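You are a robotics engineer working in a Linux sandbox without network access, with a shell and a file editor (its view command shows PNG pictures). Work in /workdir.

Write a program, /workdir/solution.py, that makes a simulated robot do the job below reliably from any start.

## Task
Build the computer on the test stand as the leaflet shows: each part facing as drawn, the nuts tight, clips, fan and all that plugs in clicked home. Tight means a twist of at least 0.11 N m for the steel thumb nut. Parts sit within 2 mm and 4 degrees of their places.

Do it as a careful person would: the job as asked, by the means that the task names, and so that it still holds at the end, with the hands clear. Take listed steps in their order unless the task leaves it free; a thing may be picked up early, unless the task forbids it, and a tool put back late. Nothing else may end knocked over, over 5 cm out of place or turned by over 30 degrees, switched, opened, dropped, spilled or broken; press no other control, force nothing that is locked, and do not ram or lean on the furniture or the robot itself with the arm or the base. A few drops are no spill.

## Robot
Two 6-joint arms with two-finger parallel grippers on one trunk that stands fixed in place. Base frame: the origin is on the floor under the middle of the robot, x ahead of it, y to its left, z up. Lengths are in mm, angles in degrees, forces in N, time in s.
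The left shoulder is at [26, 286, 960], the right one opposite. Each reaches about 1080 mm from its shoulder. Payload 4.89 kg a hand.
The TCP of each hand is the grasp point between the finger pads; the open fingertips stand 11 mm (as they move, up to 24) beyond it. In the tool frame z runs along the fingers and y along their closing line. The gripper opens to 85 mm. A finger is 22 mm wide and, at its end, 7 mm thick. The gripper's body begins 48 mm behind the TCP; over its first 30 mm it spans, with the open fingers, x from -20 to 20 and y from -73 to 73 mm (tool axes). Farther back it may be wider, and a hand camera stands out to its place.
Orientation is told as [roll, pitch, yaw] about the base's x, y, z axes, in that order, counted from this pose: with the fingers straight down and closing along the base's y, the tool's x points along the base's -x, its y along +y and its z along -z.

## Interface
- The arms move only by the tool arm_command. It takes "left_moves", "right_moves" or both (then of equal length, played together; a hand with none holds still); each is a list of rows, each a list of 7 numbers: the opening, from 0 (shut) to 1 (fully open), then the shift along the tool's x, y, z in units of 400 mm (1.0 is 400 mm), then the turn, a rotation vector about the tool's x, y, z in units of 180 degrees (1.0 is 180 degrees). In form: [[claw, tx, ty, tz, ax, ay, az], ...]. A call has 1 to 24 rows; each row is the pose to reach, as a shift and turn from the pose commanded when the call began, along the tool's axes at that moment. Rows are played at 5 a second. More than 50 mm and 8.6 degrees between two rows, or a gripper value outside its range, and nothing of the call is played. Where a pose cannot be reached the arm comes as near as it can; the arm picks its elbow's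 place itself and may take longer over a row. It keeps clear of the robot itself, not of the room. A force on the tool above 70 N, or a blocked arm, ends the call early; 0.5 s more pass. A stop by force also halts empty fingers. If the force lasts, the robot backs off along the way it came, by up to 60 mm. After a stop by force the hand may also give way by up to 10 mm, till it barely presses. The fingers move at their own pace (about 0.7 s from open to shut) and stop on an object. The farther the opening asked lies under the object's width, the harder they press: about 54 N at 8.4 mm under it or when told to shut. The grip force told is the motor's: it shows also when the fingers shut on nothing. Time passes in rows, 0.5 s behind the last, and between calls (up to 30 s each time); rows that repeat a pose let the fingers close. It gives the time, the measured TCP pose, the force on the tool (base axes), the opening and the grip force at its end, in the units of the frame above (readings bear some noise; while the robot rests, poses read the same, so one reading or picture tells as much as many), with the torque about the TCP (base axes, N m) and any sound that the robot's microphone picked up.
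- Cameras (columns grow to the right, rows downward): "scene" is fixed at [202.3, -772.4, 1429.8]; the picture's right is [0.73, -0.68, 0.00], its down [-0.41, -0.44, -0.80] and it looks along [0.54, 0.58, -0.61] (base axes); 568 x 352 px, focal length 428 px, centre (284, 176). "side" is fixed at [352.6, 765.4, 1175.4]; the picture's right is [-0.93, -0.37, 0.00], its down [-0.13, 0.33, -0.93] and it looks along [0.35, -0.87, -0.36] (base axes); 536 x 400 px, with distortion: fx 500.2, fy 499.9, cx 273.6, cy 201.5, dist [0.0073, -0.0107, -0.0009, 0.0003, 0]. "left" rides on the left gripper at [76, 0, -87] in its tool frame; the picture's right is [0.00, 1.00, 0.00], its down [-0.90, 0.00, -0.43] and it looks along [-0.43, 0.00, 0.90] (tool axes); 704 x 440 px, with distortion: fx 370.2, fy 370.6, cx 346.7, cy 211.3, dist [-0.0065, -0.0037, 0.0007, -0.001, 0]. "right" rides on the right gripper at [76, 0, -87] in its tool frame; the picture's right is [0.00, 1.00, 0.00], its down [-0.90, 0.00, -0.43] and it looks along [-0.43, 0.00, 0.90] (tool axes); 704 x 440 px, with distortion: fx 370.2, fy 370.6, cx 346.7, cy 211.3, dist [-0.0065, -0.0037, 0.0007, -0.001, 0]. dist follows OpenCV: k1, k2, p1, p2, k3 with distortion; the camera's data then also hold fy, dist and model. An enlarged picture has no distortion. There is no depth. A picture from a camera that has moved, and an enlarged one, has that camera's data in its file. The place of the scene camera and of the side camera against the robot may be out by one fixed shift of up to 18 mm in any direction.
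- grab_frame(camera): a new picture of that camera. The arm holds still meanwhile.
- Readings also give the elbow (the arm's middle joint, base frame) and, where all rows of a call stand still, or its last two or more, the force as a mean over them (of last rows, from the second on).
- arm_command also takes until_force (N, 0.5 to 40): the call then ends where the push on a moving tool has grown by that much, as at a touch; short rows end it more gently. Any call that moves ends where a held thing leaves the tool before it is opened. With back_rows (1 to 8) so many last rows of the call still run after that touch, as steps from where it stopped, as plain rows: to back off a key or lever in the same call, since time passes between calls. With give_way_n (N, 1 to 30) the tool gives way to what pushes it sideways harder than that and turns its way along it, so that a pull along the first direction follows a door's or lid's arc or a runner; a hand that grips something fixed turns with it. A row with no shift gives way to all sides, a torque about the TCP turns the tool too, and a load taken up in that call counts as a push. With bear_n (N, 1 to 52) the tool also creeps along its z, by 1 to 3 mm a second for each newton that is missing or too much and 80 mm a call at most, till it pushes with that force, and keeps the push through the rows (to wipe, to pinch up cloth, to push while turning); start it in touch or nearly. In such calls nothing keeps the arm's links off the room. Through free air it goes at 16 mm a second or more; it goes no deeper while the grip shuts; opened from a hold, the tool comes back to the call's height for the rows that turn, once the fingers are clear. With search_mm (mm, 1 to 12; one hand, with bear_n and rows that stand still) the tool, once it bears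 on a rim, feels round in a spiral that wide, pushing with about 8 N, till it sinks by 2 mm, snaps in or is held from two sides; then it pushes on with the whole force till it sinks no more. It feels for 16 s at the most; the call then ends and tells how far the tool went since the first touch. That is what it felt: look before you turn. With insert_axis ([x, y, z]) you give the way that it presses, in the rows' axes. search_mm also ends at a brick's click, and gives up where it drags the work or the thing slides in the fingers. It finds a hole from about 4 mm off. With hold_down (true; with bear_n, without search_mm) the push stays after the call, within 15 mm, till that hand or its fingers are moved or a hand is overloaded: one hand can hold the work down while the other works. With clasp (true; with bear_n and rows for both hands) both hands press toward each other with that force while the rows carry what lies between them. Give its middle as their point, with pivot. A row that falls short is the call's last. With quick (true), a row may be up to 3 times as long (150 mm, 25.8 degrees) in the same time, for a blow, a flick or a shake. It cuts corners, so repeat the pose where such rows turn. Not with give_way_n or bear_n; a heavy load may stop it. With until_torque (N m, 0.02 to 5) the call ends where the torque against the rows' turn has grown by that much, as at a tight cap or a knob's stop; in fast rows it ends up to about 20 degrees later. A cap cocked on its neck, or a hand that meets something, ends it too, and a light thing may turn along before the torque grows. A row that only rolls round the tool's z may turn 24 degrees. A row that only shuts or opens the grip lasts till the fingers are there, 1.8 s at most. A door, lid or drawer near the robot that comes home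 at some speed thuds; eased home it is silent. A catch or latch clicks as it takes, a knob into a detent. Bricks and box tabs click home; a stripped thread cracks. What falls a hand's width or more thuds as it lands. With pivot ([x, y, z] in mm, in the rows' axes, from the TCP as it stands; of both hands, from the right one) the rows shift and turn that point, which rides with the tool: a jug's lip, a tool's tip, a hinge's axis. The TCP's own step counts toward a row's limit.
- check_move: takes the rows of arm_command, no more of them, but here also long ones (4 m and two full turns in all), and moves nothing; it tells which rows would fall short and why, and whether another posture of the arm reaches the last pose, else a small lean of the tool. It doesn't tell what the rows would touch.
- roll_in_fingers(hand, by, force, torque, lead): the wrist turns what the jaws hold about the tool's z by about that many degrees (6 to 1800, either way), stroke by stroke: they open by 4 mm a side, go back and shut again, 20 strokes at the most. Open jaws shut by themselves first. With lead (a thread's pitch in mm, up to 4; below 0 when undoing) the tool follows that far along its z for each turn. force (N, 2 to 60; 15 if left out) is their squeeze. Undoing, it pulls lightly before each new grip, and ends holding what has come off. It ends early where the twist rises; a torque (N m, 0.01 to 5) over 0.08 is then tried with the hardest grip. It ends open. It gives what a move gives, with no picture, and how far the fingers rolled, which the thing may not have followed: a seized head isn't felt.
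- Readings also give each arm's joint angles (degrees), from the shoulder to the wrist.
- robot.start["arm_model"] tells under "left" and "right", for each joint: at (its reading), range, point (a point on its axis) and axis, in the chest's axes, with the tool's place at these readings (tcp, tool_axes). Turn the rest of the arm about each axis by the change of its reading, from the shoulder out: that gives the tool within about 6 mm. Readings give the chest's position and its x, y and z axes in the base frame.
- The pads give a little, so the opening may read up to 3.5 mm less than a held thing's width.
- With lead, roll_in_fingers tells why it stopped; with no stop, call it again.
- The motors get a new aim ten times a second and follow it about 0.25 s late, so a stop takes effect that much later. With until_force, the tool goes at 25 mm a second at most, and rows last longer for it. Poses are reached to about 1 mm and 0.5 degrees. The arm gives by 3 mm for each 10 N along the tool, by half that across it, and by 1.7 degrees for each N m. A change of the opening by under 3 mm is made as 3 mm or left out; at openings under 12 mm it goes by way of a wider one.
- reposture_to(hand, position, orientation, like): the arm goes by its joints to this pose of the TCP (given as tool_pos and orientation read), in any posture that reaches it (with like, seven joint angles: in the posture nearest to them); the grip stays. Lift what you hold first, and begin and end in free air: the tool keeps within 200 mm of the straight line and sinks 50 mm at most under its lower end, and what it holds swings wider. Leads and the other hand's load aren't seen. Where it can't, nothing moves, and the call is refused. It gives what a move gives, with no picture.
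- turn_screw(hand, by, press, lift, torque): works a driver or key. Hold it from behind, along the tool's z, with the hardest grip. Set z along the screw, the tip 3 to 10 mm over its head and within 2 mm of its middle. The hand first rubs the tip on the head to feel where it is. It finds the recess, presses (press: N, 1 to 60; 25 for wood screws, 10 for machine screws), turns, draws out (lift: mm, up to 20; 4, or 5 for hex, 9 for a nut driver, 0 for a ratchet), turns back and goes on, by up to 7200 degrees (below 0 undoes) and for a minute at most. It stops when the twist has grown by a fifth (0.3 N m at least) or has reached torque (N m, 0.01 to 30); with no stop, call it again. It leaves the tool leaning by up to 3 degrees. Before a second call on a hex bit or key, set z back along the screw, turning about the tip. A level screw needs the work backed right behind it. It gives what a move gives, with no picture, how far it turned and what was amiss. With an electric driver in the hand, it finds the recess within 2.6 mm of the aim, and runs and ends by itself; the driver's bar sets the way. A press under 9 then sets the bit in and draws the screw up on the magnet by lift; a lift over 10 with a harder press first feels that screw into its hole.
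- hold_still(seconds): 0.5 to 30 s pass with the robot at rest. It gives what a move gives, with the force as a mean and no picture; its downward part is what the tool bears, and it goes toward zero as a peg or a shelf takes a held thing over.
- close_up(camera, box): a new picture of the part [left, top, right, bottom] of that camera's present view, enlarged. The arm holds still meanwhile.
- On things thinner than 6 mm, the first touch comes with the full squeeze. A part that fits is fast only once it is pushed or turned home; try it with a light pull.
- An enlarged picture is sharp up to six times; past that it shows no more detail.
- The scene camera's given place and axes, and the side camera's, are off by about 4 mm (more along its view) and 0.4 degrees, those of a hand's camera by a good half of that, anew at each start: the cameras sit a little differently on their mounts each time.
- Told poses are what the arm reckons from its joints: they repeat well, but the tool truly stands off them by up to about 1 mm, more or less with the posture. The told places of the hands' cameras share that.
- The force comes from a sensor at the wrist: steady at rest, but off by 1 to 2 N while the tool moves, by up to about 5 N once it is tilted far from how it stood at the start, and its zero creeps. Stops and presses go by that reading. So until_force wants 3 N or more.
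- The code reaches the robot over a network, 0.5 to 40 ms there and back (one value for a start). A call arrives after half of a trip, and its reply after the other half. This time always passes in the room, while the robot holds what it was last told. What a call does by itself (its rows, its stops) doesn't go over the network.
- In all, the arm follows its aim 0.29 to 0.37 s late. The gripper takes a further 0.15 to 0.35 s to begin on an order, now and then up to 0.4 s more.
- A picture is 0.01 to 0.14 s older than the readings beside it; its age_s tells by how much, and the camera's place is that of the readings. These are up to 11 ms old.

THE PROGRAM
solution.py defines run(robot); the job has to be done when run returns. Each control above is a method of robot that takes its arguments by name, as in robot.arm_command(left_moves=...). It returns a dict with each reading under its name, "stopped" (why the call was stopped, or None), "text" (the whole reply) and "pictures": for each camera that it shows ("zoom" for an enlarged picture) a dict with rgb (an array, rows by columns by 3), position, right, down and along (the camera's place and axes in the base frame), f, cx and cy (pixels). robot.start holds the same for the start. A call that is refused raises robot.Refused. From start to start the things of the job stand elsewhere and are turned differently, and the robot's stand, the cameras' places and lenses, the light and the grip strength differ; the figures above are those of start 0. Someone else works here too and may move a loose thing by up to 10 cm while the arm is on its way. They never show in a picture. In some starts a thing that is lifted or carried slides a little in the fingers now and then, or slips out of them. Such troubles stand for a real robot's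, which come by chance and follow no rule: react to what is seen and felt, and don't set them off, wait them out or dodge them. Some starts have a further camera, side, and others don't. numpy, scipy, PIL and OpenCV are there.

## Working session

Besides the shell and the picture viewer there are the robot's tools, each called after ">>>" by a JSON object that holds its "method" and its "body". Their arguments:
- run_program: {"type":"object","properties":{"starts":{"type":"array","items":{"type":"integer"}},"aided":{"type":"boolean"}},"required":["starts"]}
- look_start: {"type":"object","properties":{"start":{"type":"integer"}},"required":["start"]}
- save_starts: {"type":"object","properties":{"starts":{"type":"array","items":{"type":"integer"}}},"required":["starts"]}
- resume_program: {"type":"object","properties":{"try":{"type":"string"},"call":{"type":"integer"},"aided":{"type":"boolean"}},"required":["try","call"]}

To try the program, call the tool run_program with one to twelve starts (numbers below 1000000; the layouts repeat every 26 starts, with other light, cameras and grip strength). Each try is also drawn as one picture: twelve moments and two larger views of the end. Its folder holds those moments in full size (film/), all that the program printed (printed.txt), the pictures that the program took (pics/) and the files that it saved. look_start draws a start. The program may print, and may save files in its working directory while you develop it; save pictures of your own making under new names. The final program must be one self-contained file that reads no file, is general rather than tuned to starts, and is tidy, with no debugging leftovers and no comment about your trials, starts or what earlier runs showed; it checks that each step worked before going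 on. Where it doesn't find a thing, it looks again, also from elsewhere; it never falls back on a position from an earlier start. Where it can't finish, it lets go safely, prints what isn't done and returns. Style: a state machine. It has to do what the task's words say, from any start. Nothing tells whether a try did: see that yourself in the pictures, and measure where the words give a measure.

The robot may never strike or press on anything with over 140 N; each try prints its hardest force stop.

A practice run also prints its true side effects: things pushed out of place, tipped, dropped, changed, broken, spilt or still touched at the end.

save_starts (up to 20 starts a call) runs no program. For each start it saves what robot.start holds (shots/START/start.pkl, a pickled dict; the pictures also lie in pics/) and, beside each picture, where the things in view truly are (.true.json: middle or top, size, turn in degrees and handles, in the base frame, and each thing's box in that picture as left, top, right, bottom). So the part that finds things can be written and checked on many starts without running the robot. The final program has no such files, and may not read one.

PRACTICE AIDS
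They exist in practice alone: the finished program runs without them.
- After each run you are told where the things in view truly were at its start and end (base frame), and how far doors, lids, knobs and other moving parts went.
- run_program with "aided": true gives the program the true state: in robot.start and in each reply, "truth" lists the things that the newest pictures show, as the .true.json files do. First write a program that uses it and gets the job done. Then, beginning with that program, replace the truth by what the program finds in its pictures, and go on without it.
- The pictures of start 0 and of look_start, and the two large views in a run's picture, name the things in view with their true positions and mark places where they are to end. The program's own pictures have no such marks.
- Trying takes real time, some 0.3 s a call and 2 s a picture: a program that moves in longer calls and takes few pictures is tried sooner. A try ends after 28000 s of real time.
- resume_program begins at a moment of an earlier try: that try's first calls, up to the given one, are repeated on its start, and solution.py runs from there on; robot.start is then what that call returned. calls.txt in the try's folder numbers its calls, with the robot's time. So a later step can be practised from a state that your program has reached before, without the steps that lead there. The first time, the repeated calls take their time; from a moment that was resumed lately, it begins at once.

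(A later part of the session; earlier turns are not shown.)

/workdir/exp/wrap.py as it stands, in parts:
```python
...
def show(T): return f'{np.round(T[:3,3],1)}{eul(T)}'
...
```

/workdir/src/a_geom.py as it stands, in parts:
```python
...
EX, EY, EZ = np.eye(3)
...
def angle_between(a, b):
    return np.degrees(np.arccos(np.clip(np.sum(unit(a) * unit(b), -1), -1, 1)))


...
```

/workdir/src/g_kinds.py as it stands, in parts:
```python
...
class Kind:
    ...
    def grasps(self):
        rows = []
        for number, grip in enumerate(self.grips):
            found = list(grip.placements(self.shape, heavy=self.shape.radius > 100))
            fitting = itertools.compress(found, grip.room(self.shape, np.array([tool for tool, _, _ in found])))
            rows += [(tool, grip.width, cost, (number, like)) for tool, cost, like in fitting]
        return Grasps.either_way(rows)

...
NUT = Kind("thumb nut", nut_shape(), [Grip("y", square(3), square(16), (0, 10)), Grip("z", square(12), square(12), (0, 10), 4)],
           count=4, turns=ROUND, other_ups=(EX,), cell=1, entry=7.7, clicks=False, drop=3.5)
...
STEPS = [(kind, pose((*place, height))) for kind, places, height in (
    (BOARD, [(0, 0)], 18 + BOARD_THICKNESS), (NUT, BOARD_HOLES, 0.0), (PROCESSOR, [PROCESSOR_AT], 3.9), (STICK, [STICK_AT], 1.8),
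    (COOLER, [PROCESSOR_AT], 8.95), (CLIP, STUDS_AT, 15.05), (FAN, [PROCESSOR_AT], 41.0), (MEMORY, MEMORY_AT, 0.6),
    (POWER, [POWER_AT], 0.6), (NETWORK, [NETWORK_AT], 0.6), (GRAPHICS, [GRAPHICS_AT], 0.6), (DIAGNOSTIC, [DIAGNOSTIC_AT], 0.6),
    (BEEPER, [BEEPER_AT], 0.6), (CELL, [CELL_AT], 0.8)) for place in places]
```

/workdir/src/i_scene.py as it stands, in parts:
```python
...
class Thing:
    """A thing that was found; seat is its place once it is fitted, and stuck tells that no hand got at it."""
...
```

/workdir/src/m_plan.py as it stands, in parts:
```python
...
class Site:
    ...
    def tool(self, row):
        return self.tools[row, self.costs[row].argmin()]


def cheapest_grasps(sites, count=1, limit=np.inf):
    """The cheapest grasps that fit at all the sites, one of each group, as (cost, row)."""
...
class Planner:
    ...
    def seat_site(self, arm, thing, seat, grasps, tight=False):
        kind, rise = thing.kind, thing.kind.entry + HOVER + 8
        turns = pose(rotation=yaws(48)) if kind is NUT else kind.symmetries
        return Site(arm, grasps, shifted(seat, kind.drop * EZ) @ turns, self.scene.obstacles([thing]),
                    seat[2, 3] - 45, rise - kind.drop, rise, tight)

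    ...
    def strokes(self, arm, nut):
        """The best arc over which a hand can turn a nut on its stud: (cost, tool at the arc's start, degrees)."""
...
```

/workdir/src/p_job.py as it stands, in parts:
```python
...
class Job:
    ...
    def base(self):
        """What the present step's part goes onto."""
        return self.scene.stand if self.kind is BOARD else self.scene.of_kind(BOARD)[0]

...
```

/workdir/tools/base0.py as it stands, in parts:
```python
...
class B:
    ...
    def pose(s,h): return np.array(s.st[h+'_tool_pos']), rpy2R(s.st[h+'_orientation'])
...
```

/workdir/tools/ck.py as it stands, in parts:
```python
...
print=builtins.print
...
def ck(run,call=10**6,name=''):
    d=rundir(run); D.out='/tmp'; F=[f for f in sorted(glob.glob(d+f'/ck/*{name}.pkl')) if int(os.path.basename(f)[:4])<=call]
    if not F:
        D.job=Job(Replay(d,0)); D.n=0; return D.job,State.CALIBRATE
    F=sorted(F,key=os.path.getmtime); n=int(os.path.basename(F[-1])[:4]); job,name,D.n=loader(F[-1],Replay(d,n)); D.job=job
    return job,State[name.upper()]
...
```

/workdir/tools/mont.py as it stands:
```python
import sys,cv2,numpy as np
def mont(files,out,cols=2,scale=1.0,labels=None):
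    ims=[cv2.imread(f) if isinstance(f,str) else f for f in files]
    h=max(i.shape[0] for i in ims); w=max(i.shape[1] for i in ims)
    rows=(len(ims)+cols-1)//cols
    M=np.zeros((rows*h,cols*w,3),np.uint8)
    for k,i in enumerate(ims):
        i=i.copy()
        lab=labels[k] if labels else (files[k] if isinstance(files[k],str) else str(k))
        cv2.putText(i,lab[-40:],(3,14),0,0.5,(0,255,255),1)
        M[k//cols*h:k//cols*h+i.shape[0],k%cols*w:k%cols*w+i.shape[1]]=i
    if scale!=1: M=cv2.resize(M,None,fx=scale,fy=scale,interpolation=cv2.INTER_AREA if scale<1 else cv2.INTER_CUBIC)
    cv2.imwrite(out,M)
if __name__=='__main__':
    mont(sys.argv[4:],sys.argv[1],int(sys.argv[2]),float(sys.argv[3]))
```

View /workdir/runs/049_start59/film.png

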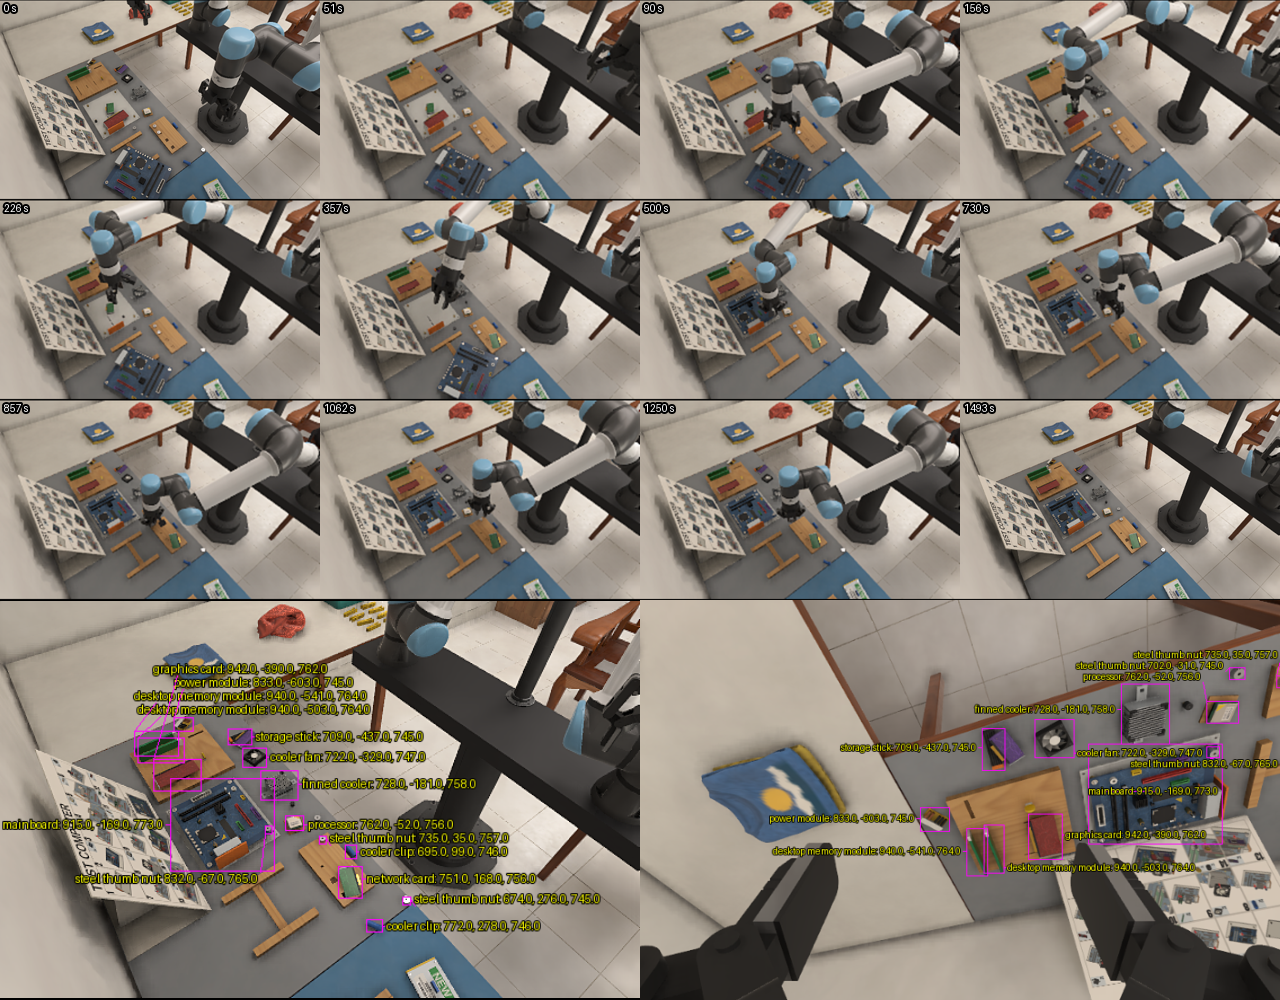

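```bash
cd /workdir; cat src/m_plan.py
```

```text
# ----------------------------------------------------------------------------
# Planning: which hand takes a part, how, and by what way it comes to its seat.
# ----------------------------------------------------------------------------

MOST_TILT = 66.0
HOVER, LIFT = 5.0, 35.0
AWKWARD, DEAD_END = 26.0, 120.0
NUT_WIDTH, LEAST_HOLD = 16.0, 6.6
# What is up as a nut is turned over in stages: it is stood on its rim, and then let go leaning, so that it falls flat.
NUT_STAGES = [unit(vec(1, 0, -0.2)), unit(vec(1, 0, 1.3))]
TURNS = Rotation.random(900, random_state=1).as_matrix()


def fingertip_heights(tools, widths):
    """How high the lowest corner of the fingertips stands at each tool pose."""
    x, y, z, height = np.moveaxis(tools[..., 2, :], -1, 0)
    return height + z * fingertip_reach(widths) - 11 * np.abs(x) - (widths / 2 + 9) * np.abs(y)


class Site:
    """Poses at which one hand may take a part or let it go, with what each grasp costs at each of them.

    Reach is worked out for all grasps at once, room only for those that come into question.
    At a tight site the fingers may graze things, and the hand makes do with less room.
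    """

    def __init__(self, arm, grasps, poses, obstacles, floor, lift, retreat, tight=False):
        self.arm, self.grasps, self.obstacles, self.retreat = arm, grasps, obstacles, retreat
        self.finger_gap, self.body_gap, self.spread = (-0.4, 1.0, 7.0) if tight else (0.6, 4.0, 13.0)
        self.tools = poses @ grasps.tools[:, None]
        tilts = angle_between(self.tools[..., :3, 2], -EZ)
        usable = (tilts < MOST_TILT) & (fingertip_heights(self.tools, grasps.widths[:, None]) > floor + self.finger_gap)
        tools = self.tools[usable]
        ease = np.min([arm.kinematics.ease(t) for t in (tools, shifted(tools, EZ * lift), backed(tools, retreat))], 0)
        self.costs = np.full(tilts.shape, np.inf)
        self.costs[usable] = np.where(ease > JOINT_MARGIN, (tilts[usable] / 25) ** 2 + 12 / np.maximum(ease, 1), np.inf)
        self.checked = np.zeros(len(tilts), bool)

    def check(self, rows):
        """Add what lack of room costs these grasps."""
        rows = rows[~self.checked[rows]]
        self.checked[rows] = True
        for width in np.unique(self.grasps.widths[rows]):
            alike = rows[self.grasps.widths[rows] == width]
            row, column = np.nonzero(np.isfinite(self.costs[alike]))
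            if len(row):
                self.costs[alike[row], column] += self._room_costs(self.tools[alike[row], column], width)

    def _room_costs(self, tools, width):
        costs = np.full(len(tools), np.inf)
        narrow = Boxes.at(finger_spans(width + 4, width), tools).gaps(self.obstacles, 3)
        fits = narrow > self.finger_gap
        if fits.any():
            tools, narrow = tools[fits], narrow[fits]
            wide = Boxes.at(finger_spans(min(width + 13, FULL_OPENING)), tools).gaps(self.obstacles, 1)
            body = Boxes.joined([Boxes.at(body_spans(min(width + self.spread, FULL_OPENING)), tools)] + [
                link_boxes(self.arm.kinematics, self.arm.kinematics.solve(t)) for t in (tools, backed(tools, self.retreat))])
            body = body.gaps(self.obstacles, 12)
            cramped = 4 / np.maximum(narrow, 0.8) + 8 * np.maximum(0.8 - narrow, 0) + 1.5 * (wide < 0.5) + 3 * np.maximum(4 - body, 0)
            costs[fits] = np.where(body > self.body_gap, cramped + 12 / np.maximum(body, 1), np.inf)
        return costs

    def tool(self, row):
        return self.tools[row, self.costs[row].argmin()]


def cheapest_grasps(sites, count=1, limit=np.inf):
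    """The cheapest grasps that fit at all the sites, one of each group, as (cost, row)."""
    grasps, checked = sites[0].grasps, np.zeros(len(sites[0].checked), bool)
    chunk = max(24, 240 // max(site.costs.shape[1] for site in sites))
    while True:
        totals = grasps.costs + sum(site.costs.min(1) for site in sites)
        order = np.argsort(totals)[:np.sum(totals < limit)]
        sure = order[checked[order]]
        leaders = sure[np.sort(np.unique(grasps.groups[sure], return_index=True)[1])][:count]
        bound = totals[leaders[-1]] if len(leaders) == count else limit
        rows = order[~checked[order] & (totals[order] + 2.3 * len(sites) < bound)][:chunk]
        if not len(rows):
            return [(totals[row], row) for row in leaders]
        checked[rows] = True
        for site in sites:
            site.check(rows)
            rows = rows[np.isfinite(site.costs[rows].min(1))]


class Way:
    """A hand's way to a part or with it: the tool's pose at its end, the grasp, and what all that follows costs.

    seats tells that it ends in the part's seat; shift is by how much the fingertips then push the part.
    """

    def __init__(self, cost, arm, tool, grasp, seats=False, shift=None):
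        self.cost, self.arm, self.tool, self.grasp, self.seats, self.shift = cost, arm, tool, grasp, seats, shift


def cheapest(ways):
    return min((way for way in ways if way), key=lambda way: way.cost, default=None)


class Planner:
    """Finds ways in a scene."""

    def __init__(self, scene, arms):
        self.scene, self.arms = scene, arms

    def other(self, arm):
        return self.arms[arm is self.arms[0]]

    def pick_site(self, arm, thing, placed=None, tight=False, rough=None):
        """Each grasp's cost at a thing where it lies, or at another place; what failed on it before costs more."""
        poses = thing.pose[None] if rough else thing.kind.equals(thing.pose if placed is None else placed)
        site = Site(arm, rough or thing.kind.grasps, poses, self.scene.obstacles([thing]), self.scene.level,
                    LIFT / 2 if tight else LIFT, APPROACH, tight)
        site.costs += self._failures(site, thing)
        return site

    @staticmethod
    def _failures(site, thing):
        """What likeness to the grasps that have failed on a thing costs at a site."""
        misses = [distance(site.tools, tool) for tool in thing.failed_grasps]
        return sum(5 * np.exp(-(shift / 8) ** 2 - (turn / 25) ** 2) for shift, turn in misses)

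    def seat_site(self, arm, thing, seat, grasps, tight=False):
        kind, rise = thing.kind, thing.kind.entry + HOVER + 8
        turns = pose(rotation=yaws(48)) if kind is NUT else kind.symmetries
        return Site(arm, grasps, shifted(seat, kind.drop * EZ) @ turns, self.scene.obstacles([thing]),
                    seat[2, 3] - 45, rise - kind.drop, rise, tight)

    @staticmethod
    def _way(cost, site, row, thing):
        grasps = site.grasps
        return Way(cost, site.arm, site.tool(row), Grasp(thing, inverse(grasps.tools[row]), grasps.widths[row], grasps.exact))

    def _direct(self, picks, seats, thing):
        best = None
        for pick in sorted(picks, key=lambda site: site.costs.min()):
            for cost, row in cheapest_grasps([pick, seats[pick.arm]], limit=best.cost if best else np.inf):
                best = self._way(cost, pick, row, thing)
        return best

    def _free_spots(self, thing, up):
        return self.scene.free_spots(thing, up, [arm.kinematics.base for arm in self.arms])

    def _way_aside(self, thing, tight=False, rough=None):
        picks = [self.pick_site(arm, thing, None, tight, rough) for arm in self.arms]
        ways = [self._way(cost, site, row, thing) for site in picks for cost, row in cheapest_grasps([site], 10)]
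        return next((way for way in sorted(ways, key=lambda way: way.cost) if self.way_down(way.arm, way.grasp, way.tool @ way.grasp.hold)), None)

    def way_aside(self, thing):
        """The best way to take a thing up in order to lay it on a free spot; if need be a tight or rough grasp, or a nudge."""
        way = self._way_aside(thing)
        if not (way and way.cost < AWKWARD):
            way = cheapest([way, self._way_aside(thing, True)])
        if thing.kind is BOARD or (way and way.cost < AWKWARD):
            return way
        rough = rough_grasps(thing.kind.shape, thing.pose)
        return cheapest([way, rough and self._way_aside(thing, True, rough), self.way_to_nudge(thing)])

    @staticmethod
    def _next_stage(thing, lain):
        """For a nut that is not upright, what is to be up when it is let go next, in a list."""
        return [up for up in NUT_STAGES if thing.kind is NUT and up[2] > lain[2, 2] + 0.45][:1]

    def way_to_turn(self, thing):
        """The best way to take up a nut that is not upright, so that it can be turned by a stage."""
        ways = []
        for up, arm in itertools.product(self._next_stage(thing, thing.pose), self.arms):
            pick = self.pick_site(arm, thing)
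            spots = shifted(self._free_spots(thing, up)[0].reshape(-1, SPOT_YAWS, 4, 4)[::9].reshape(-1, 4, 4), 3.5 * EZ)
            down = Site(arm, NUT.grasps, spots, self.scene.obstacles([thing]), self.scene.level, 20, 20)
            ways += [self._way(cost, pick, row, thing) for cost, row in cheapest_grasps([pick, down])]
        return cheapest(ways)

    def _free_shifts(self, thing):
        """The shifts over the bench in which a thing meets nothing, as (what they and the pick after them cost, shift)."""
        obstacles = self.scene.obstacles([thing])

        def room(shift):
            path = shifted(thing.pose, np.linspace(0, 1, 16)[:, None] * shift + 2 * EZ)
            return Boxes.at(thing.kind.shape.hull, path, 0).gaps(obstacles, 2)[0]

        ways = direction(heading(self.scene.stand.pose[:3, 0]) + np.arange(0, 360, 22.5))
        for shift in np.concatenate([12 * ways, 25 * ways, 50 * ways, 85 * ways]):
            place = self.scene.local(thing.centre + shift)
            if room(shift) > room(0 * shift) - 1 and all(low < x < high for x, (low, high) in zip(place, FREE_BENCH[:2])):
                picks = [self.pick_site(arm, thing, shifted(thing.pose, shift)) for arm in self.arms]
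                yield min([cost for site in picks for cost, _ in cheapest_grasps([site])] + [60]) + length(shift) / 20, shift

    def way_to_nudge(self, thing):
        """The best way to push a thing, with shut fingertips, to where a hand gets at it more easily."""
        foot = thing.centre * (1, 1, 0) + apply(thing.pose, thing.kind.shape.vertices)[:, 2].min() * EZ
        obstacles, ways = self.scene.obstacles([thing]), []
        for onward, shift in sorted(self._free_shifts(thing), key=lambda choice: choice[0]):
            if ways and onward / 2 + 10 > cheapest(ways).cost:
                break
            frame = pose(foot, rot(EZ, heading(shift)))
            pushers, stroke = nudges(thing.kind.shape, inverse(frame) @ thing.pose), shift + 4 * unit(shift)
            for arm in self.arms:
                sites = [Site(arm, pushers, shifted(frame, share * stroke)[None], obstacles, foot[2], 0, 25, True) for share in (0, 0.33, 0.67, 1)]
                sites[0].costs += 6 * self._failures(sites[0], thing)
                ways += [Way(6 + onward / 2 + cost / 4, arm, sites[0].tool(row), None, shift=stroke) for cost, row in cheapest_grasps(sites)]
        return cheapest(ways)

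    def way_to_seat(self, thing, seat):
        """The best way to take a thing up so that it reaches its seat, directly or by way of the other hand."""
        picks = [self.pick_site(arm, thing) for arm in self.arms]
        seats = {arm: self.seat_site(arm, thing, seat, thing.kind.grasps) for arm in self.arms}
        best = self._direct(picks, seats, thing)
        if thing.kind in (BOARD, NUT) or (best and best.cost < AWKWARD):
            return best
        for pick in picks:
            givers = cheapest_grasps([pick], 70)
            takers = self._takers(seats[self.other(pick.arm)], thing) if givers else []
            for cost, row in givers:
                if not takers or (best and cost + takers[0][0] + 4 > best.cost):
                    break
                way = self._way(cost, pick, row, thing)
                meeting = self._handover(pick.arm, way.grasp, takers, best.cost - cost if best else np.inf)
                if meeting:
                    way.cost += meeting.cost
                    best = cheapest([best, way])
        return best

    def way_on(self, arm, seat):
        """Where a held thing goes next on its way to a seat: into it, to the other hand, or down for a better grasp."""
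        grasp = arm.grasp
        passable = grasp.exact and grasp.thing.kind not in (BOARD, NUT)
        way = self.way_in(arm, grasp, seat) if grasp.exact else None
        if passable and not (way and way.cost < AWKWARD):
            way = cheapest([way, self.way_over(arm, seat)])
        way = way or self.way_down(arm, grasp, grasp.thing.pose, seat)
        if passable and not (way and way.cost < DEAD_END):
            return self.way_over(arm, seat, and_back=True) or way
        return way

    def way_in(self, arm, grasp, seat):
        """The tool's pose at the seat for a grasp that is had already."""
        site = self.seat_site(arm, grasp.thing, seat, Grasps.single(inverse(grasp.hold), grasp.width), True)
        return cheapest(Way(cost, arm, shifted(site.tool(0), -grasp.thing.kind.drop * EZ), grasp, True) for cost, _ in cheapest_grasps([site]))

    def _ways_down(self, arm, grasp, up):
        """For each yaw the best way to a free spot, as (way, the thing's pose there); fingers that stand out let it fall a little."""
        thing = grasp.thing
        spots, costs = self._free_spots(thing, up)
        if not len(spots):
            return []
        grounds = np.min(spots[:, 2, :3] @ thing.kind.shape.vertices.T, axis=1) + spots[:, 2, 3]
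        falls = np.maximum(grounds + 0.3 - fingertip_heights(spots @ inverse(grasp.hold), grasp.width), 0)
        site = Site(arm, Grasps.single(inverse(grasp.hold), grasp.width), shifted(spots, falls[:, None] * EZ),
                    self.scene.obstacles([thing]), self.scene.level, 20, 20, True)
        site.check(np.arange(1))
        costs = np.where(falls < 15, site.costs[0] + costs + falls, np.inf)
        best = costs.reshape(-1, SPOT_YAWS).argmin(0) * SPOT_YAWS + np.arange(SPOT_YAWS)
        return [(Way(costs[k], arm, site.tools[0, k], grasp), spots[k]) for k in best if np.isfinite(costs[k])]

    def way_down(self, arm, grasp, lain, seat=None):
        """The way to a free spot where a held thing will lie as it has lain, and from which it best gets to a seat.

        A nut that is not upright is turned by a stage, if its grasp allows that.
        """
        thing, up = grasp.thing, grasp.thing.kind.side_up(lain)
        ups = [up, lain[2, :3]] if grasp.exact and angle_between(up, lain[2, :3]) > 8 else [lain[2, :3], up]
        stage = self._next_stage(thing, lain)
        ways = next(filter(None, (self._ways_down(arm, grasp, side) for side in stage + ups)), [])
        if seat is not None and not stage:
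            seats = {user: self.seat_site(user, thing, seat, thing.kind.grasps) for user in self.arms}
            for way, spot in ways:
                picks = [self.pick_site(user, thing, spot) for user in self.arms]
                onward = self._direct(picks, seats, thing)
                way.cost += min(onward.cost, 60) if onward else DEAD_END + self._unhandiness(picks, spot, seat, thing)
        return cheapest(way for way, _ in ways)

    @staticmethod
    def _unhandiness(picks, placed, seat, thing):
        """For a thing with no direct way to its seat: how hard it is to take up, or for the board, how far it has yet to turn."""
        if thing.kind is BOARD:
            return distance(placed, seat)[1] / 4
        return min([cost for site in picks for cost, _ in cheapest_grasps([site])] + [DEAD_END])

    def way_over(self, giver, seat, and_back=False):
        """The other hand's way to take over what the giver holds, to fit it or to give it back in a better grasp.

        The way's tool pose fixes where the two hands meet.
        """
        thing = giver.grasp.thing
        takers = self._takers(self.seat_site(giver if and_back else self.other(giver), thing, seat, thing.kind.grasps), thing)
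        return self._handover(giver, giver.grasp, self._go_betweens(takers, thing) if and_back and takers else takers)

    def _go_betweens(self, takers, thing):
        """Grasps from which one of the takers can take over, in the takers' form."""
        grasps = thing.kind.grasps
        order = np.argsort(grasps.costs)
        rows = order[np.unique(grasps.groups[order], return_index=True)[1]]
        tools, widths = grasps.tools[rows], grasps.widths[rows]
        onward = [cost + self._crowding(Grasp(thing, inverse(tool), width), tools, widths) for cost, tool, width in takers[:24:3]]
        return list(zip(grasps.costs[rows] + np.min(onward, 0), tools, widths))

    @staticmethod
    def _crowding(grasp, tools, widths):
        """What nearness to a hand in a grasp costs a second hand at tool poses in the thing's frame."""
        opened, costs = min(grasp.width + 14, FULL_OPENING), np.zeros(len(tools))
        first = Boxes.at(finger_spans(opened, grasp.width) + body_spans(opened), inverse(grasp.hold))
        for width in np.unique(widths):
            alike = widths == width
            gaps = Boxes.at(finger_spans(width + 14, width) + body_spans(width + 14), tools[alike]).gaps(first, 12)
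            costs[alike] = np.where(gaps > 2.2, 16 / np.maximum(gaps, 1), np.inf)
        return costs

    @staticmethod
    def _takers(site, thing):
        """Grasps that fit at a seat, as (cost, tool in the thing's frame, width), the cheapest first."""
        return [(cost, like @ site.grasps.tools[row], site.grasps.widths[row])
                for cost, row in cheapest_grasps([site], 240 // len(thing.kind.symmetries)) for like in thing.kind.symmetries]

    def _handover(self, giver, grasp, takers, limit=np.inf):
        if not takers:
            return None
        costs, tools, widths = map(np.array, zip(*takers))
        costs += self._crowding(grasp, tools, widths)
        for k in np.argsort(costs)[:4]:
            if costs[k] + 3 < limit:
                taking = Grasp(grasp.thing, inverse(tools[k]), widths[k])
                for cost, meeting in self._meeting(giver, grasp, taking):
                    return Way(costs[k] + cost, self.other(giver), meeting @ tools[k], taking)
        return None

    def _meeting(self, giver, giving, taking):
        """Yields (cost, pose of the thing) for places over the bench at which both hands can hold it."""
        taker, shape = self.other(giver), giving.thing.kind.shape
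        hands = ((giver, inverse(giving.hold)), (taker, inverse(taking.hold)))
        tilts = np.array([angle_between(TURNS @ tool[:3, 2], -EZ) for _, tool in hands])
        turns = np.argsort(tilts.max(0))[:160]
        places, place_costs = self.scene.meeting_places()
        poses = pose(places[:, None] - TURNS[turns] @ shape.centre, TURNS[turns]).reshape(-1, 4, 4)
        ease = np.min([arm.kinematics.ease(backed(poses @ tool, way)) for arm, tool in hands for way in (0, APPROACH + 10)], 0)
        costs = (place_costs[:, None] + (tilts.max(0)[turns] / 50) ** 2).ravel() + 25 / np.maximum(ease, 1)
        usable = np.flatnonzero(ease > 8)
        usable = usable[np.argsort(costs[usable])][:60]
        if not len(usable):
            return
        obstacles = self.scene.obstacles([giving.thing])
        postures = [arm.kinematics.solve(poses[usable] @ tool) for arm, tool in hands]
        apart = [arm.kinematics.solve(backed(poses[usable] @ tool, APPROACH + 10)) for arm, tool in hands]
        bodies = [giver.boxes(postures[0], giving.width + 14, giving), giver.boxes(apart[0], giving.width + 14),
                  taker.boxes(postures[1], taking.width + 14), taker.boxes(apart[1], taking.width + 14)]
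        gaps = np.min([body.gaps(obstacles, 25) for body in bodies], 0)
        for k in np.flatnonzero(gaps > 20):
            links = [link_boxes(arm.kinematics, q[k:k + 1]) for (arm, _), q in zip(hands, postures)]
            if min(links[0].gaps(taker.boxes(postures[1][k], 40), 25)[0], links[1].gaps(giver.boxes(postures[0][k], 40), 25)[0]) > 20:
                yield costs[usable[k]], poses[usable[k]]

    def _leaning_site(self, arm, thing, point, width, leans, sides, heights, count):
        """A site for fingertips over a point of a thing, leaning and shifted along their width, at many yaws.

        The pads always reach down to LEAST_HOLD over the point.
        """
        tools, costs = [], []
        for lean, side, height in itertools.product(leans, sides, heights):
            turn = rot(EY, lean) @ FINGERS_DOWN
            tips = vec(side + 5 * turn[0, 2], 0, height + 11 * abs(turn[2, 0]))
            across, _, beyond = (LEAST_HOLD * EZ - tips) @ turn
            if abs(across) < 11 and beyond < 0:
                tools.append(pose(tips - turn[:, 2] * fingertip_reach(width), turn))
                costs.append((side / 4) ** 2 + height / 2 + (lean / 20) ** 2)
        rows = np.arange(len(tools))
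        grasps = Grasps(np.array(tools), np.full(len(rows), width), np.array(costs), rows)
        site = Site(arm, grasps, pose(point, yaws(count)), self.scene.obstacles([thing]), point[2] - 1, 14, 14, True)
        for chunk in np.array_split(rows, math.ceil(len(rows) / 5)):
            site.check(chunk)
        return site

    def way_to_press(self, thing):
        """The best pose of shut fingers on the top of a thing that sits in its seat."""
        top = apply(thing.pose, EZ * thing.kind.shape.high[2])
        sites = [self._leaning_site(arm, thing, top, 0.0, range(-30, 31, 5), [0], [0], 24) for arm in self.arms]
        return cheapest(Way(cost, site.arm, site.tool(row), None) for site in sites for cost, row in cheapest_grasps([site]))

    def strokes(self, arm, nut):
        """The best arc over which a hand can turn a nut on its stud: (cost, tool at the arc's start, degrees)."""
        arcs = []
        for choices in (([0], [0], [2]), (range(-33, 34, 2), range(-9, 10, 3), (2, 3, 4))):
            site = self._leaning_site(arm, nut, nut.pose[:3, 3], NUT_WIDTH, *choices, 72)
            for stroke in (10, 15, 20, 30, 40, 60, 90, 135, 180, 270):
                worst = np.max([np.roll(site.costs, k, 1) for k in range(stroke // 5 + 1)], 0) + site.grasps.costs[:, None]
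                arcs.append((worst.min() + 300 / stroke, site.tools.reshape(-1, 4, 4)[worst.argmin()], stroke))
            if min(arc[0] for arc in arcs) < 12:
                break
        return min(arcs, key=lambda arc: arc[0])
```

```bash
cd /workdir; cat src/b_kin.py src/f_clear.py; sed -n 12,60p tools/ck.py | cut -c1-220; grep -h "leaflet" runs/0[34]*_start{7,33,59}/log.txt | cut -c1-120
```

```text
# ----------------------------------------------------------------------------
# Arm kinematics: base turn, three parallel joints and a wrist.
# ----------------------------------------------------------------------------

class Kinematics:
    """Closed-form kinematics of one arm, in the posture family that the arm starts in."""

    def __init__(self, model, chest):
        moving = [0, 1, 3, 4, 5, 6]
        points = apply(chest, np.array(model["point"])[moving])
        axes = np.array(model["axis"])[moving] @ chest[:3, :3].T
        tcp = apply(chest, model["tcp"])
        self.limits = np.array(model["range"], float)[moving]
        self.limits[2, 0], self.limits[4, 0] = 10.0, 12.0
        self.base = points[0]
        self.mirror = 1.0 if axes[0][2] > 0 else -1.0
        across = unit(axes[1])

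        def in_plane(a, b):
            return float(np.linalg.norm((b - a) - across * ((b - a) @ across)))

        self.upper = in_plane(points[1], points[2])
        self.fore = in_plane(points[2], points[3])
        self.offset = abs(float((points[4] - points[0]) @ across))
        self.wrist = abs(float((points[5] - points[4]) @ axes[4]))
        self.hand = abs(float((tcp - points[4]) @ axes[5]))

    def _frame(self, turn, pitch):
        """The arm plane's normal, and the directions along and across the last link in that plane."""
        out = EX * np.cos(turn) + EY * self.mirror * np.sin(turn)
        inward = -EX * np.sin(turn) + EY * self.mirror * np.cos(turn)
        return out, inward, out * np.cos(pitch) - EZ * np.sin(pitch), -out * np.sin(pitch) - EZ * np.cos(pitch)

    def chain(self, q):
        """Tool poses, and the joint centres from the shoulder to the wrist, for any array of postures."""
        a1, a2, a3, a4, a5, a6 = np.moveaxis(np.radians(q), -1, 0)[..., None]
        out, inward, link, down = self._frame(a1, a2 + a3 - a4)
        elbow = self.base + self.upper * (out * np.sin(a2) + EZ * np.cos(a2))
        first = elbow + self.fore * (out * np.sin(a2 + a3) + EZ * np.cos(a2 + a3))
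        second = first + inward * self.offset
        third = second + link * self.wrist
        z = down * np.sin(a5) + inward * np.cos(a5)
        x = -link * np.cos(a6) + (inward * np.sin(a5) - down * np.cos(a5)) * np.sin(a6)
        return pose(third + z * self.hand, np.stack([x, np.cross(z, x), z], -1)), (elbow, first, second, third, inward)

    def forward(self, q):
        return self.chain(q)[0]

    def solve(self, tools):
        """Joint angles for any array of tool poses; not numbers where out of reach."""
        x, z = tools[..., :3, 0], tools[..., :3, 2]
        third = tools[..., :3, 3] - z * self.hand - self.base
        with np.errstate(invalid="ignore", divide="ignore"):
            a1 = (np.arctan2(self.mirror * third[..., 1], third[..., 0])
                  - np.arcsin(self.offset / np.hypot(third[..., 0], third[..., 1])))[..., None]
            out = self._frame(a1, 0.0)[0]
            pitch = np.arctan2(-dot(z, out), -z[..., 2:])
            _, inward, link, down = self._frame(a1, pitch)
            a5 = np.arccos(np.clip(dot(z, inward), -1, 1))
            a6 = np.arctan2(dot(x, inward * np.sin(a5) - down * np.cos(a5)), -dot(x, link))
            first = third - link * self.wrist
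            reach, height = dot(first, out), first[..., 2:]
            cosine = (reach ** 2 + height ** 2 - self.upper ** 2 - self.fore ** 2) / (2 * self.upper * self.fore)
            a3 = np.arccos(cosine)
        a2 = np.arctan2(reach, height) - np.arctan2(self.fore * np.sin(a3), self.upper + self.fore * cosine)
        return np.degrees(np.concatenate([a1, a2, a3, a2 + a3 - pitch, a5, a6], -1))

    def margin(self, q):
        """Degrees to the nearest joint limit or singular posture; far below 0 out of reach."""
        return np.nan_to_num(np.minimum(q - self.limits[:, 0], self.limits[:, 1] - q).min(-1), nan=-180.0)

    def ease(self, tools):
        """The margin with which tool poses are reached."""
        return self.margin(self.solve(tools))


# ----------------------------------------------------------------------------
# Keeping clear: oriented boxes and the gaps between them.
# ----------------------------------------------------------------------------

class Boxes:
    """Oriented boxes; tags tell what each belongs to."""

    def __init__(self, centres, axes, halves, tags):
        self.centres, self.axes, self.halves, self.tags = centres, axes, halves, tags
        self.extents = np.einsum("nij,nj->ni", np.abs(axes), halves)

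    @staticmethod
    def at(spans, poses, tag=None):
        """Boxes given as x, y and z spans, at each of the poses; tagged with the pose's number by default."""
        spans, poses = np.asarray(spans, float), np.reshape(poses, (-1, 4, 4))
        centres = np.einsum("pij,nj->pni", poses[:, :3, :3], spans.mean(2)) + poses[:, None, :3, 3]
        tags = np.repeat(np.arange(len(poses)) if tag is None else [tag] * len(poses), len(spans))
        return Boxes(centres.reshape(-1, 3), np.repeat(poses[:, :3, :3], len(spans), 0),
                     np.tile(np.abs(spans[:, :, 1] - spans[:, :, 0]) / 2, (len(poses), 1)), tags)

    @staticmethod
    def joined(groups):
        return Boxes(*(np.concatenate([getattr(g, name) for g in groups]) for name in ("centres", "axes", "halves", "tags")))

    def near_pairs(self, other, within):
        """The pairs that may be nearer than within: own indices, the other's, and their gaps (below 0 in overlap)."""
        low, high = self.centres - self.extents - within, self.centres + self.extents + within
        other_low, other_high = other.centres - other.extents, other.centres + other.extents
        around = np.flatnonzero(np.all((other_high > low.min(0)) & (other_low < high.max(0)), axis=1))
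        near = np.ones((len(low), len(around)), bool)
        for k in range(3):
            near &= (other_high[around, k] > low[:, k, None]) & (other_low[around, k] < high[:, k, None])
        i, j = np.nonzero(near)
        j = around[j]
        turn = self.axes[i].transpose(0, 2, 1) @ other.axes[j]
        shift = np.einsum("pki,pk->pi", self.axes[i], other.centres[j] - self.centres[i])
        a, b, size = self.halves[i], other.halves[j], np.abs(turn)
        on_own = np.abs(shift) - a - np.einsum("pij,pj->pi", size, b)
        on_other = np.abs(np.einsum("pij,pi->pj", turn, shift)) - b - np.einsum("pij,pi->pj", size, a)
        one, two = [1, 2, 0], [2, 0, 1]
        on_edges = (np.abs(shift[:, two, None] * turn[:, one] - shift[:, one, None] * turn[:, two])
                    - a[:, one, None] * size[:, two] - a[:, two, None] * size[:, one]
                    - b[:, None, one] * size[:, :, two] - b[:, None, two] * size[:, :, one])
        sine = np.sqrt(np.maximum(1 - turn ** 2, 0))
        on_edges = np.where(sine > 0.02, on_edges / np.maximum(sine, 0.02), -1e9).reshape(-1, 9)
        return i, j, np.hstack([on_own, on_other, on_edges]).max(1)

    def gaps(self, other, within):
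        """For each of the own tags 0, 1, ... the smallest gap to the other boxes, or within if that is less."""
        smallest = np.full(self.tags.max() + 1, float(within))
        i, _, gap = self.near_pairs(other, within)
        np.minimum.at(smallest, self.tags[i], gap)
        return smallest


def finger_spans(opening, squeezed=None):
    """Boxes round the fingers in the tool's frame; with squeezed, round all they sweep on shutting that far."""
    inner = (opening if squeezed is None else squeezed) / 2
    face, tip = opening / 2, fingertip_reach(2 * inner)
    spans = []
    for sign in (-1, 1):
        spans += [((-11, 11), (sign * inner, sign * (face + 7)), (tip - 39, tip)),
                  ((-7.5, 7.5), (sign * (inner + 6), sign * (face + 13.2)), (tip - 41, tip - 6.3))]
    return spans


def body_spans(opening):
    """Boxes round the rest of the hand: knuckles, palm, housing, sensor box, camera, its stalk, and the wrist."""
    tip, knuckle, link = fingertip_reach(opening), 47 + 0.36 * opening, 66 + 0.13 * opening
    spans = [((-16, 16), (sign * opening / 2, sign * knuckle), (tip - 58, tip - 39)) for sign in (-1, 1)]
    return spans + [((-21, 21), (-link, link), (-96, tip - 58)), ((-38, 38), (-42, 42), (-165, -96)),
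                    ((-57, -30), (-20, 20), (-122, -82)), ((60, 102), (-16, 16), (-117, -82)),
                    ((37, 70), (-8, 8), (-128, -100)), ((-41, 41), (-41, 41), (-295, -165))]


def link_boxes(kinematics, postures):
    """Boxes round upper arm, forearm and the two wrist links, tagged by posture."""
    elbow, first, second, third, inward = kinematics.chain(postures)[1]
    starts = np.concatenate([kinematics.base + 138 * inward, elbow, first, second])
    ends = np.concatenate([elbow + 138 * inward, first, second, third])
    radii = np.repeat([65.0, 52.0, 46.0, 46.0], len(postures))
    return Boxes((starts + ends) / 2, frame_zy(ends - starts, np.concatenate([inward, inward, third - second, inward])),
                 np.column_stack([radii, radii, length(ends - starts) / 2 + radii + 8]), np.tile(np.arange(len(postures)), 4))
        s.R=[]
        for name in sorted(glob.glob(d+'/replies*.pkl')):
            f=open(name,'rb')
            try:
                while 1:
                    r=pickle.load(f)
                    if r[0]>n or (r[0]<0 and s.R): s.R.append(r)
            except (EOFError,pickle.UnpicklingError): pass
        if os.path.exists(d+'/start.pkl'): s.start=pickle.load(open(d+'/start.pkl','rb'))
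    def __getattr__(s,name):
        def call(**k):
            if not s.R or s.R[0][1]!=name: L('replay ends at',name); raise Halt()
            n,_,r=s.R.pop(0)
            if n<0: raise s.Refused(r)
            D.n=n; D.truth=r.get('truth',D.truth); D.t=r.get('t',D.t)
            return dict(r,pictures={c:dict(p,rgb=cv2.imdecode(p['rgb'],1)) for c,p in r['pictures'].items()})
        return call
def ck(run,call=10**6,name=''):
    d=rundir(run); D.out='/tmp'; F=[f for f in sorted(glob.glob(d+f'/ck/*{name}.pkl')) if int(os.path.basename(f)[:4])<=call]
    if not F:
        D.job=Job(Replay(d,0)); D.n=0; return D.job,State.CALIBRATE
    F=sorted(F,key=os.path.getmtime); n=int(os.path.basename(F[-1])[:4]); job,name,D.n=loader(F[-1],Replay(d,n)); D.job=job
    return job,State[name.upper()]
def replay(run,call,until,name=''):
    job,st=ck(run,call,name); D.stop_call=until
    try: job.run(st)
    except Halt: pass
    return job
if sys.argv[0].endswith('ck.py'): replay(sys.argv[1],int(sys.argv[2]),int(sys.argv[3]))
[39]   stand [ 915.9 -168.7  741.2][  0.    0.  -90.1] leaflet [  8.8 132.6   1. ][59.3 -0.7 -0.8]
[39]   stand [ 915.9 -168.7  741.2][  0.    0.  -90.1] leaflet [ 10.7 132.5   0.6][59.6 -0.7 -0.6]
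[39]   stand [ 914.5 -170.2  740.1][  0.    0.  -89.9] leaflet [  8.8 133.1   0.5][59.7 -0.8 -1.1]
[39]   stand [ 914.5 -170.2  740.1][  0.    0.  -89.9] leaflet [  8.  132.8   0.4][59.7 -0.8 -1.4]
[39]   stand [ 914.5 -169.6  740. ][  0.    0.  -89.9] leaflet [ 10.1 134.3  -0.1][59.7  0.2 -0. ]
```

```bash
cd /workdir; export OMP_NUM_THREADS=1; for d in runs/0*_start{7,33}; do [ -f $d/log.txt ] && echo $d && grep -E "way_to_seat|strokes" $d/log.txt | sed -n 2,16p | cut -c1-70 | paste -sd'|' | cut -c1-700; done | tail -8; cat > /tmp/a.py <<'EOF'
exec(open('/workdir/tools/ck.py').read())
job,st=ck('049_start59',255,'locate'); sc=job.scene; pl=job.crew.planner; nut=job.thing
print([a.kinematics.base for a in job.arms], job.seat[:3,3])
for k in (1,2,3,4):
  seat=job.base.pose@STEPS[k][1]
  for arm in job.arms:
    for tight in (False,True):
        s=pl.seat_site(arm,nut,seat,NUT.grasps,tight); reach=np.isfinite(s.costs).sum()
        c=cheapest_grasps([s],3); print(k,arm.name,tight,reach,[(round(x,1),show(NUT.grasps.tools[r]),round(float(angle_between(s.tool(r)[:3,2],-EZ)))) for x,r in c])
    n2=Thing(NUT,seat); n2.seat=seat; sc.things.append(n2); r=pl.strokes(arm,n2); sc.things.pop(); print('   strokes',r[0],r[2],angle_between(r[1][:3,2],-EZ))
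EOF
python /tmp/a.py
```

```text
runs/045_start7

runs/046_start7

runs/037_start33

runs/039_start33
[158]   way_to_seat r18/t38/w22 in part [ 42.1 -13.   26.6][180.  40. 
[array([ 59.9, 420. , 960.1]), array([  60.3, -420. ,  960.1])] [997.3 -66.5 760.4]
1 left False 40560 [(np.float64(18.0), '[-2.5  0.  32.1][180.   0. 180.]', 0), (np.float64(18.0), '[ 2.5  0.  32.1][180.   0.   0.]', 0), (np.float64(18.5), '[-4.7  0.  31.8][180.  10. 180.]', 10)]
1 left True 40560 [(np.float64(16.9), '[-3.3  0.  23.7][180.  10. 180.]', 10), (np.float64(16.9), '[ 3.3  0.  23.7][180.  10.   0.]', 10), (np.float64(17.0), '[-3.3  0.  23.7][180. -10.   0.]', 10)]
[254]   strokes left inf 10 tilt 0
   strokes inf 10 0.0
1 right False 54592 [(np.float64(16.8), '[-0.   0.  32.1][180.   0. 180.]', 0), (np.float64(16.8), '[-0.   0.  32.1][180.   0.   0.]', 0), (np.float64(17.7), '[-5.   0.  32.1][180.   0. 180.]', 0)]
1 right True 54592 [(np.float64(16.3), '[-0.   0.  21.3][180.   0. 180.]', 0), (np.float64(16.3), '[-0.   0.  21.3][180.   0.   0.]', 0), (np.float64(16.7), '[-3.3  0.  23.7][180.  10. 180.]', 10)]
[254]   strokes right inf 10 tilt 0
   strokes inf 10 0.0
2 left False 4664 []
2 left True 4664 []
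[254]   strokes left inf 10 tilt 0
   strokes inf 10 0.0
2 right False 14476 []
2 right True 14476 [(np.float64(19.9), '[-4.1  0.  28.2][180. -30.   0.]', 30), (np.float64(19.9), '[-4.1  0.  28.2][180.  30. 180.]', 30), (np.float64(19.9), '[ 4.1  0.  28.2][180.  30.   0.]', 30)]
[254]   strokes right 39.0 20 tilt 25
   strokes 38.97133482118926 20 25.000000000000004
3 left False 7710 [(np.float64(11.6), '[10.2  0.  25. ][180. -40. 180.]', 40), (np.float64(11.6), '[-10.2   0.   25. ][180. -40.   0.]', 40), (np.float64(11.7), '[10.2  0.  25. ][180.  40.   0.]', 40)]
3 left True 7710 [(np.float64(11.6), '[10.2  0.  25. ][180. -40. 180.]', 40), (np.float64(11.6), '[-10.2   0.   25. ][180. -40.   0.]', 40), (np.float64(11.7), '[10.2  0.  25. ][180.  40.   0.]', 40)]
[254]   strokes left 18.3 40 tilt 33
   strokes 18.250788559130633 40 32.99999999999999
3 right False 63734 [(np.float64(6.5), '[-0.   0.  23.8][180.   0. 180.]', 0), (np.float64(6.5), '[-0.   0.  23.8][180.   0.   0.]', 0), (np.float64(7.5), '[-3.3  0.  23.7][180.  10. 180.]', 10)]
3 right True 63734 [(np.float64(6.5), '[-0.   0.  23.8][180.   0. 180.]', 0), (np.float64(6.5), '[-0.   0.  23.8][180.   0.   0.]', 0), (np.float64(7.5), '[-3.3  0.  23.7][180.  10. 180.]', 10)]
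[254]   strokes right 5.4 270 tilt 0
   strokes 5.418666818771612 270 0.0
4 left False 0 []
4 left True 0 []
[254]   strokes left inf 10 tilt 0
   strokes inf 10 0.0
4 right False 26722 [(np.float64(8.5), '[-3.6  0.  25.5][180. -10.   0.]', 10), (np.float64(8.5), '[-3.6  0.  25.5][180.  10. 180.]', 10), (np.float64(8.5), '[ 3.6  0.  25.5][180.  10.   0.]', 10)]
4 right True 26722 [(np.float64(8.5), '[-3.6  0.  25.5][180.  10. 180.]', 10), (np.float64(8.5), '[-3.6  0.  25.5][180. -10.   0.]', 10), (np.float64(8.5), '[ 3.6  0.  25.5][180.  10.   0.]', 10)]
[254]   strokes right 12.2 60 tilt 11
   strokes 12.205691069821137 60 10.999999999999993
```

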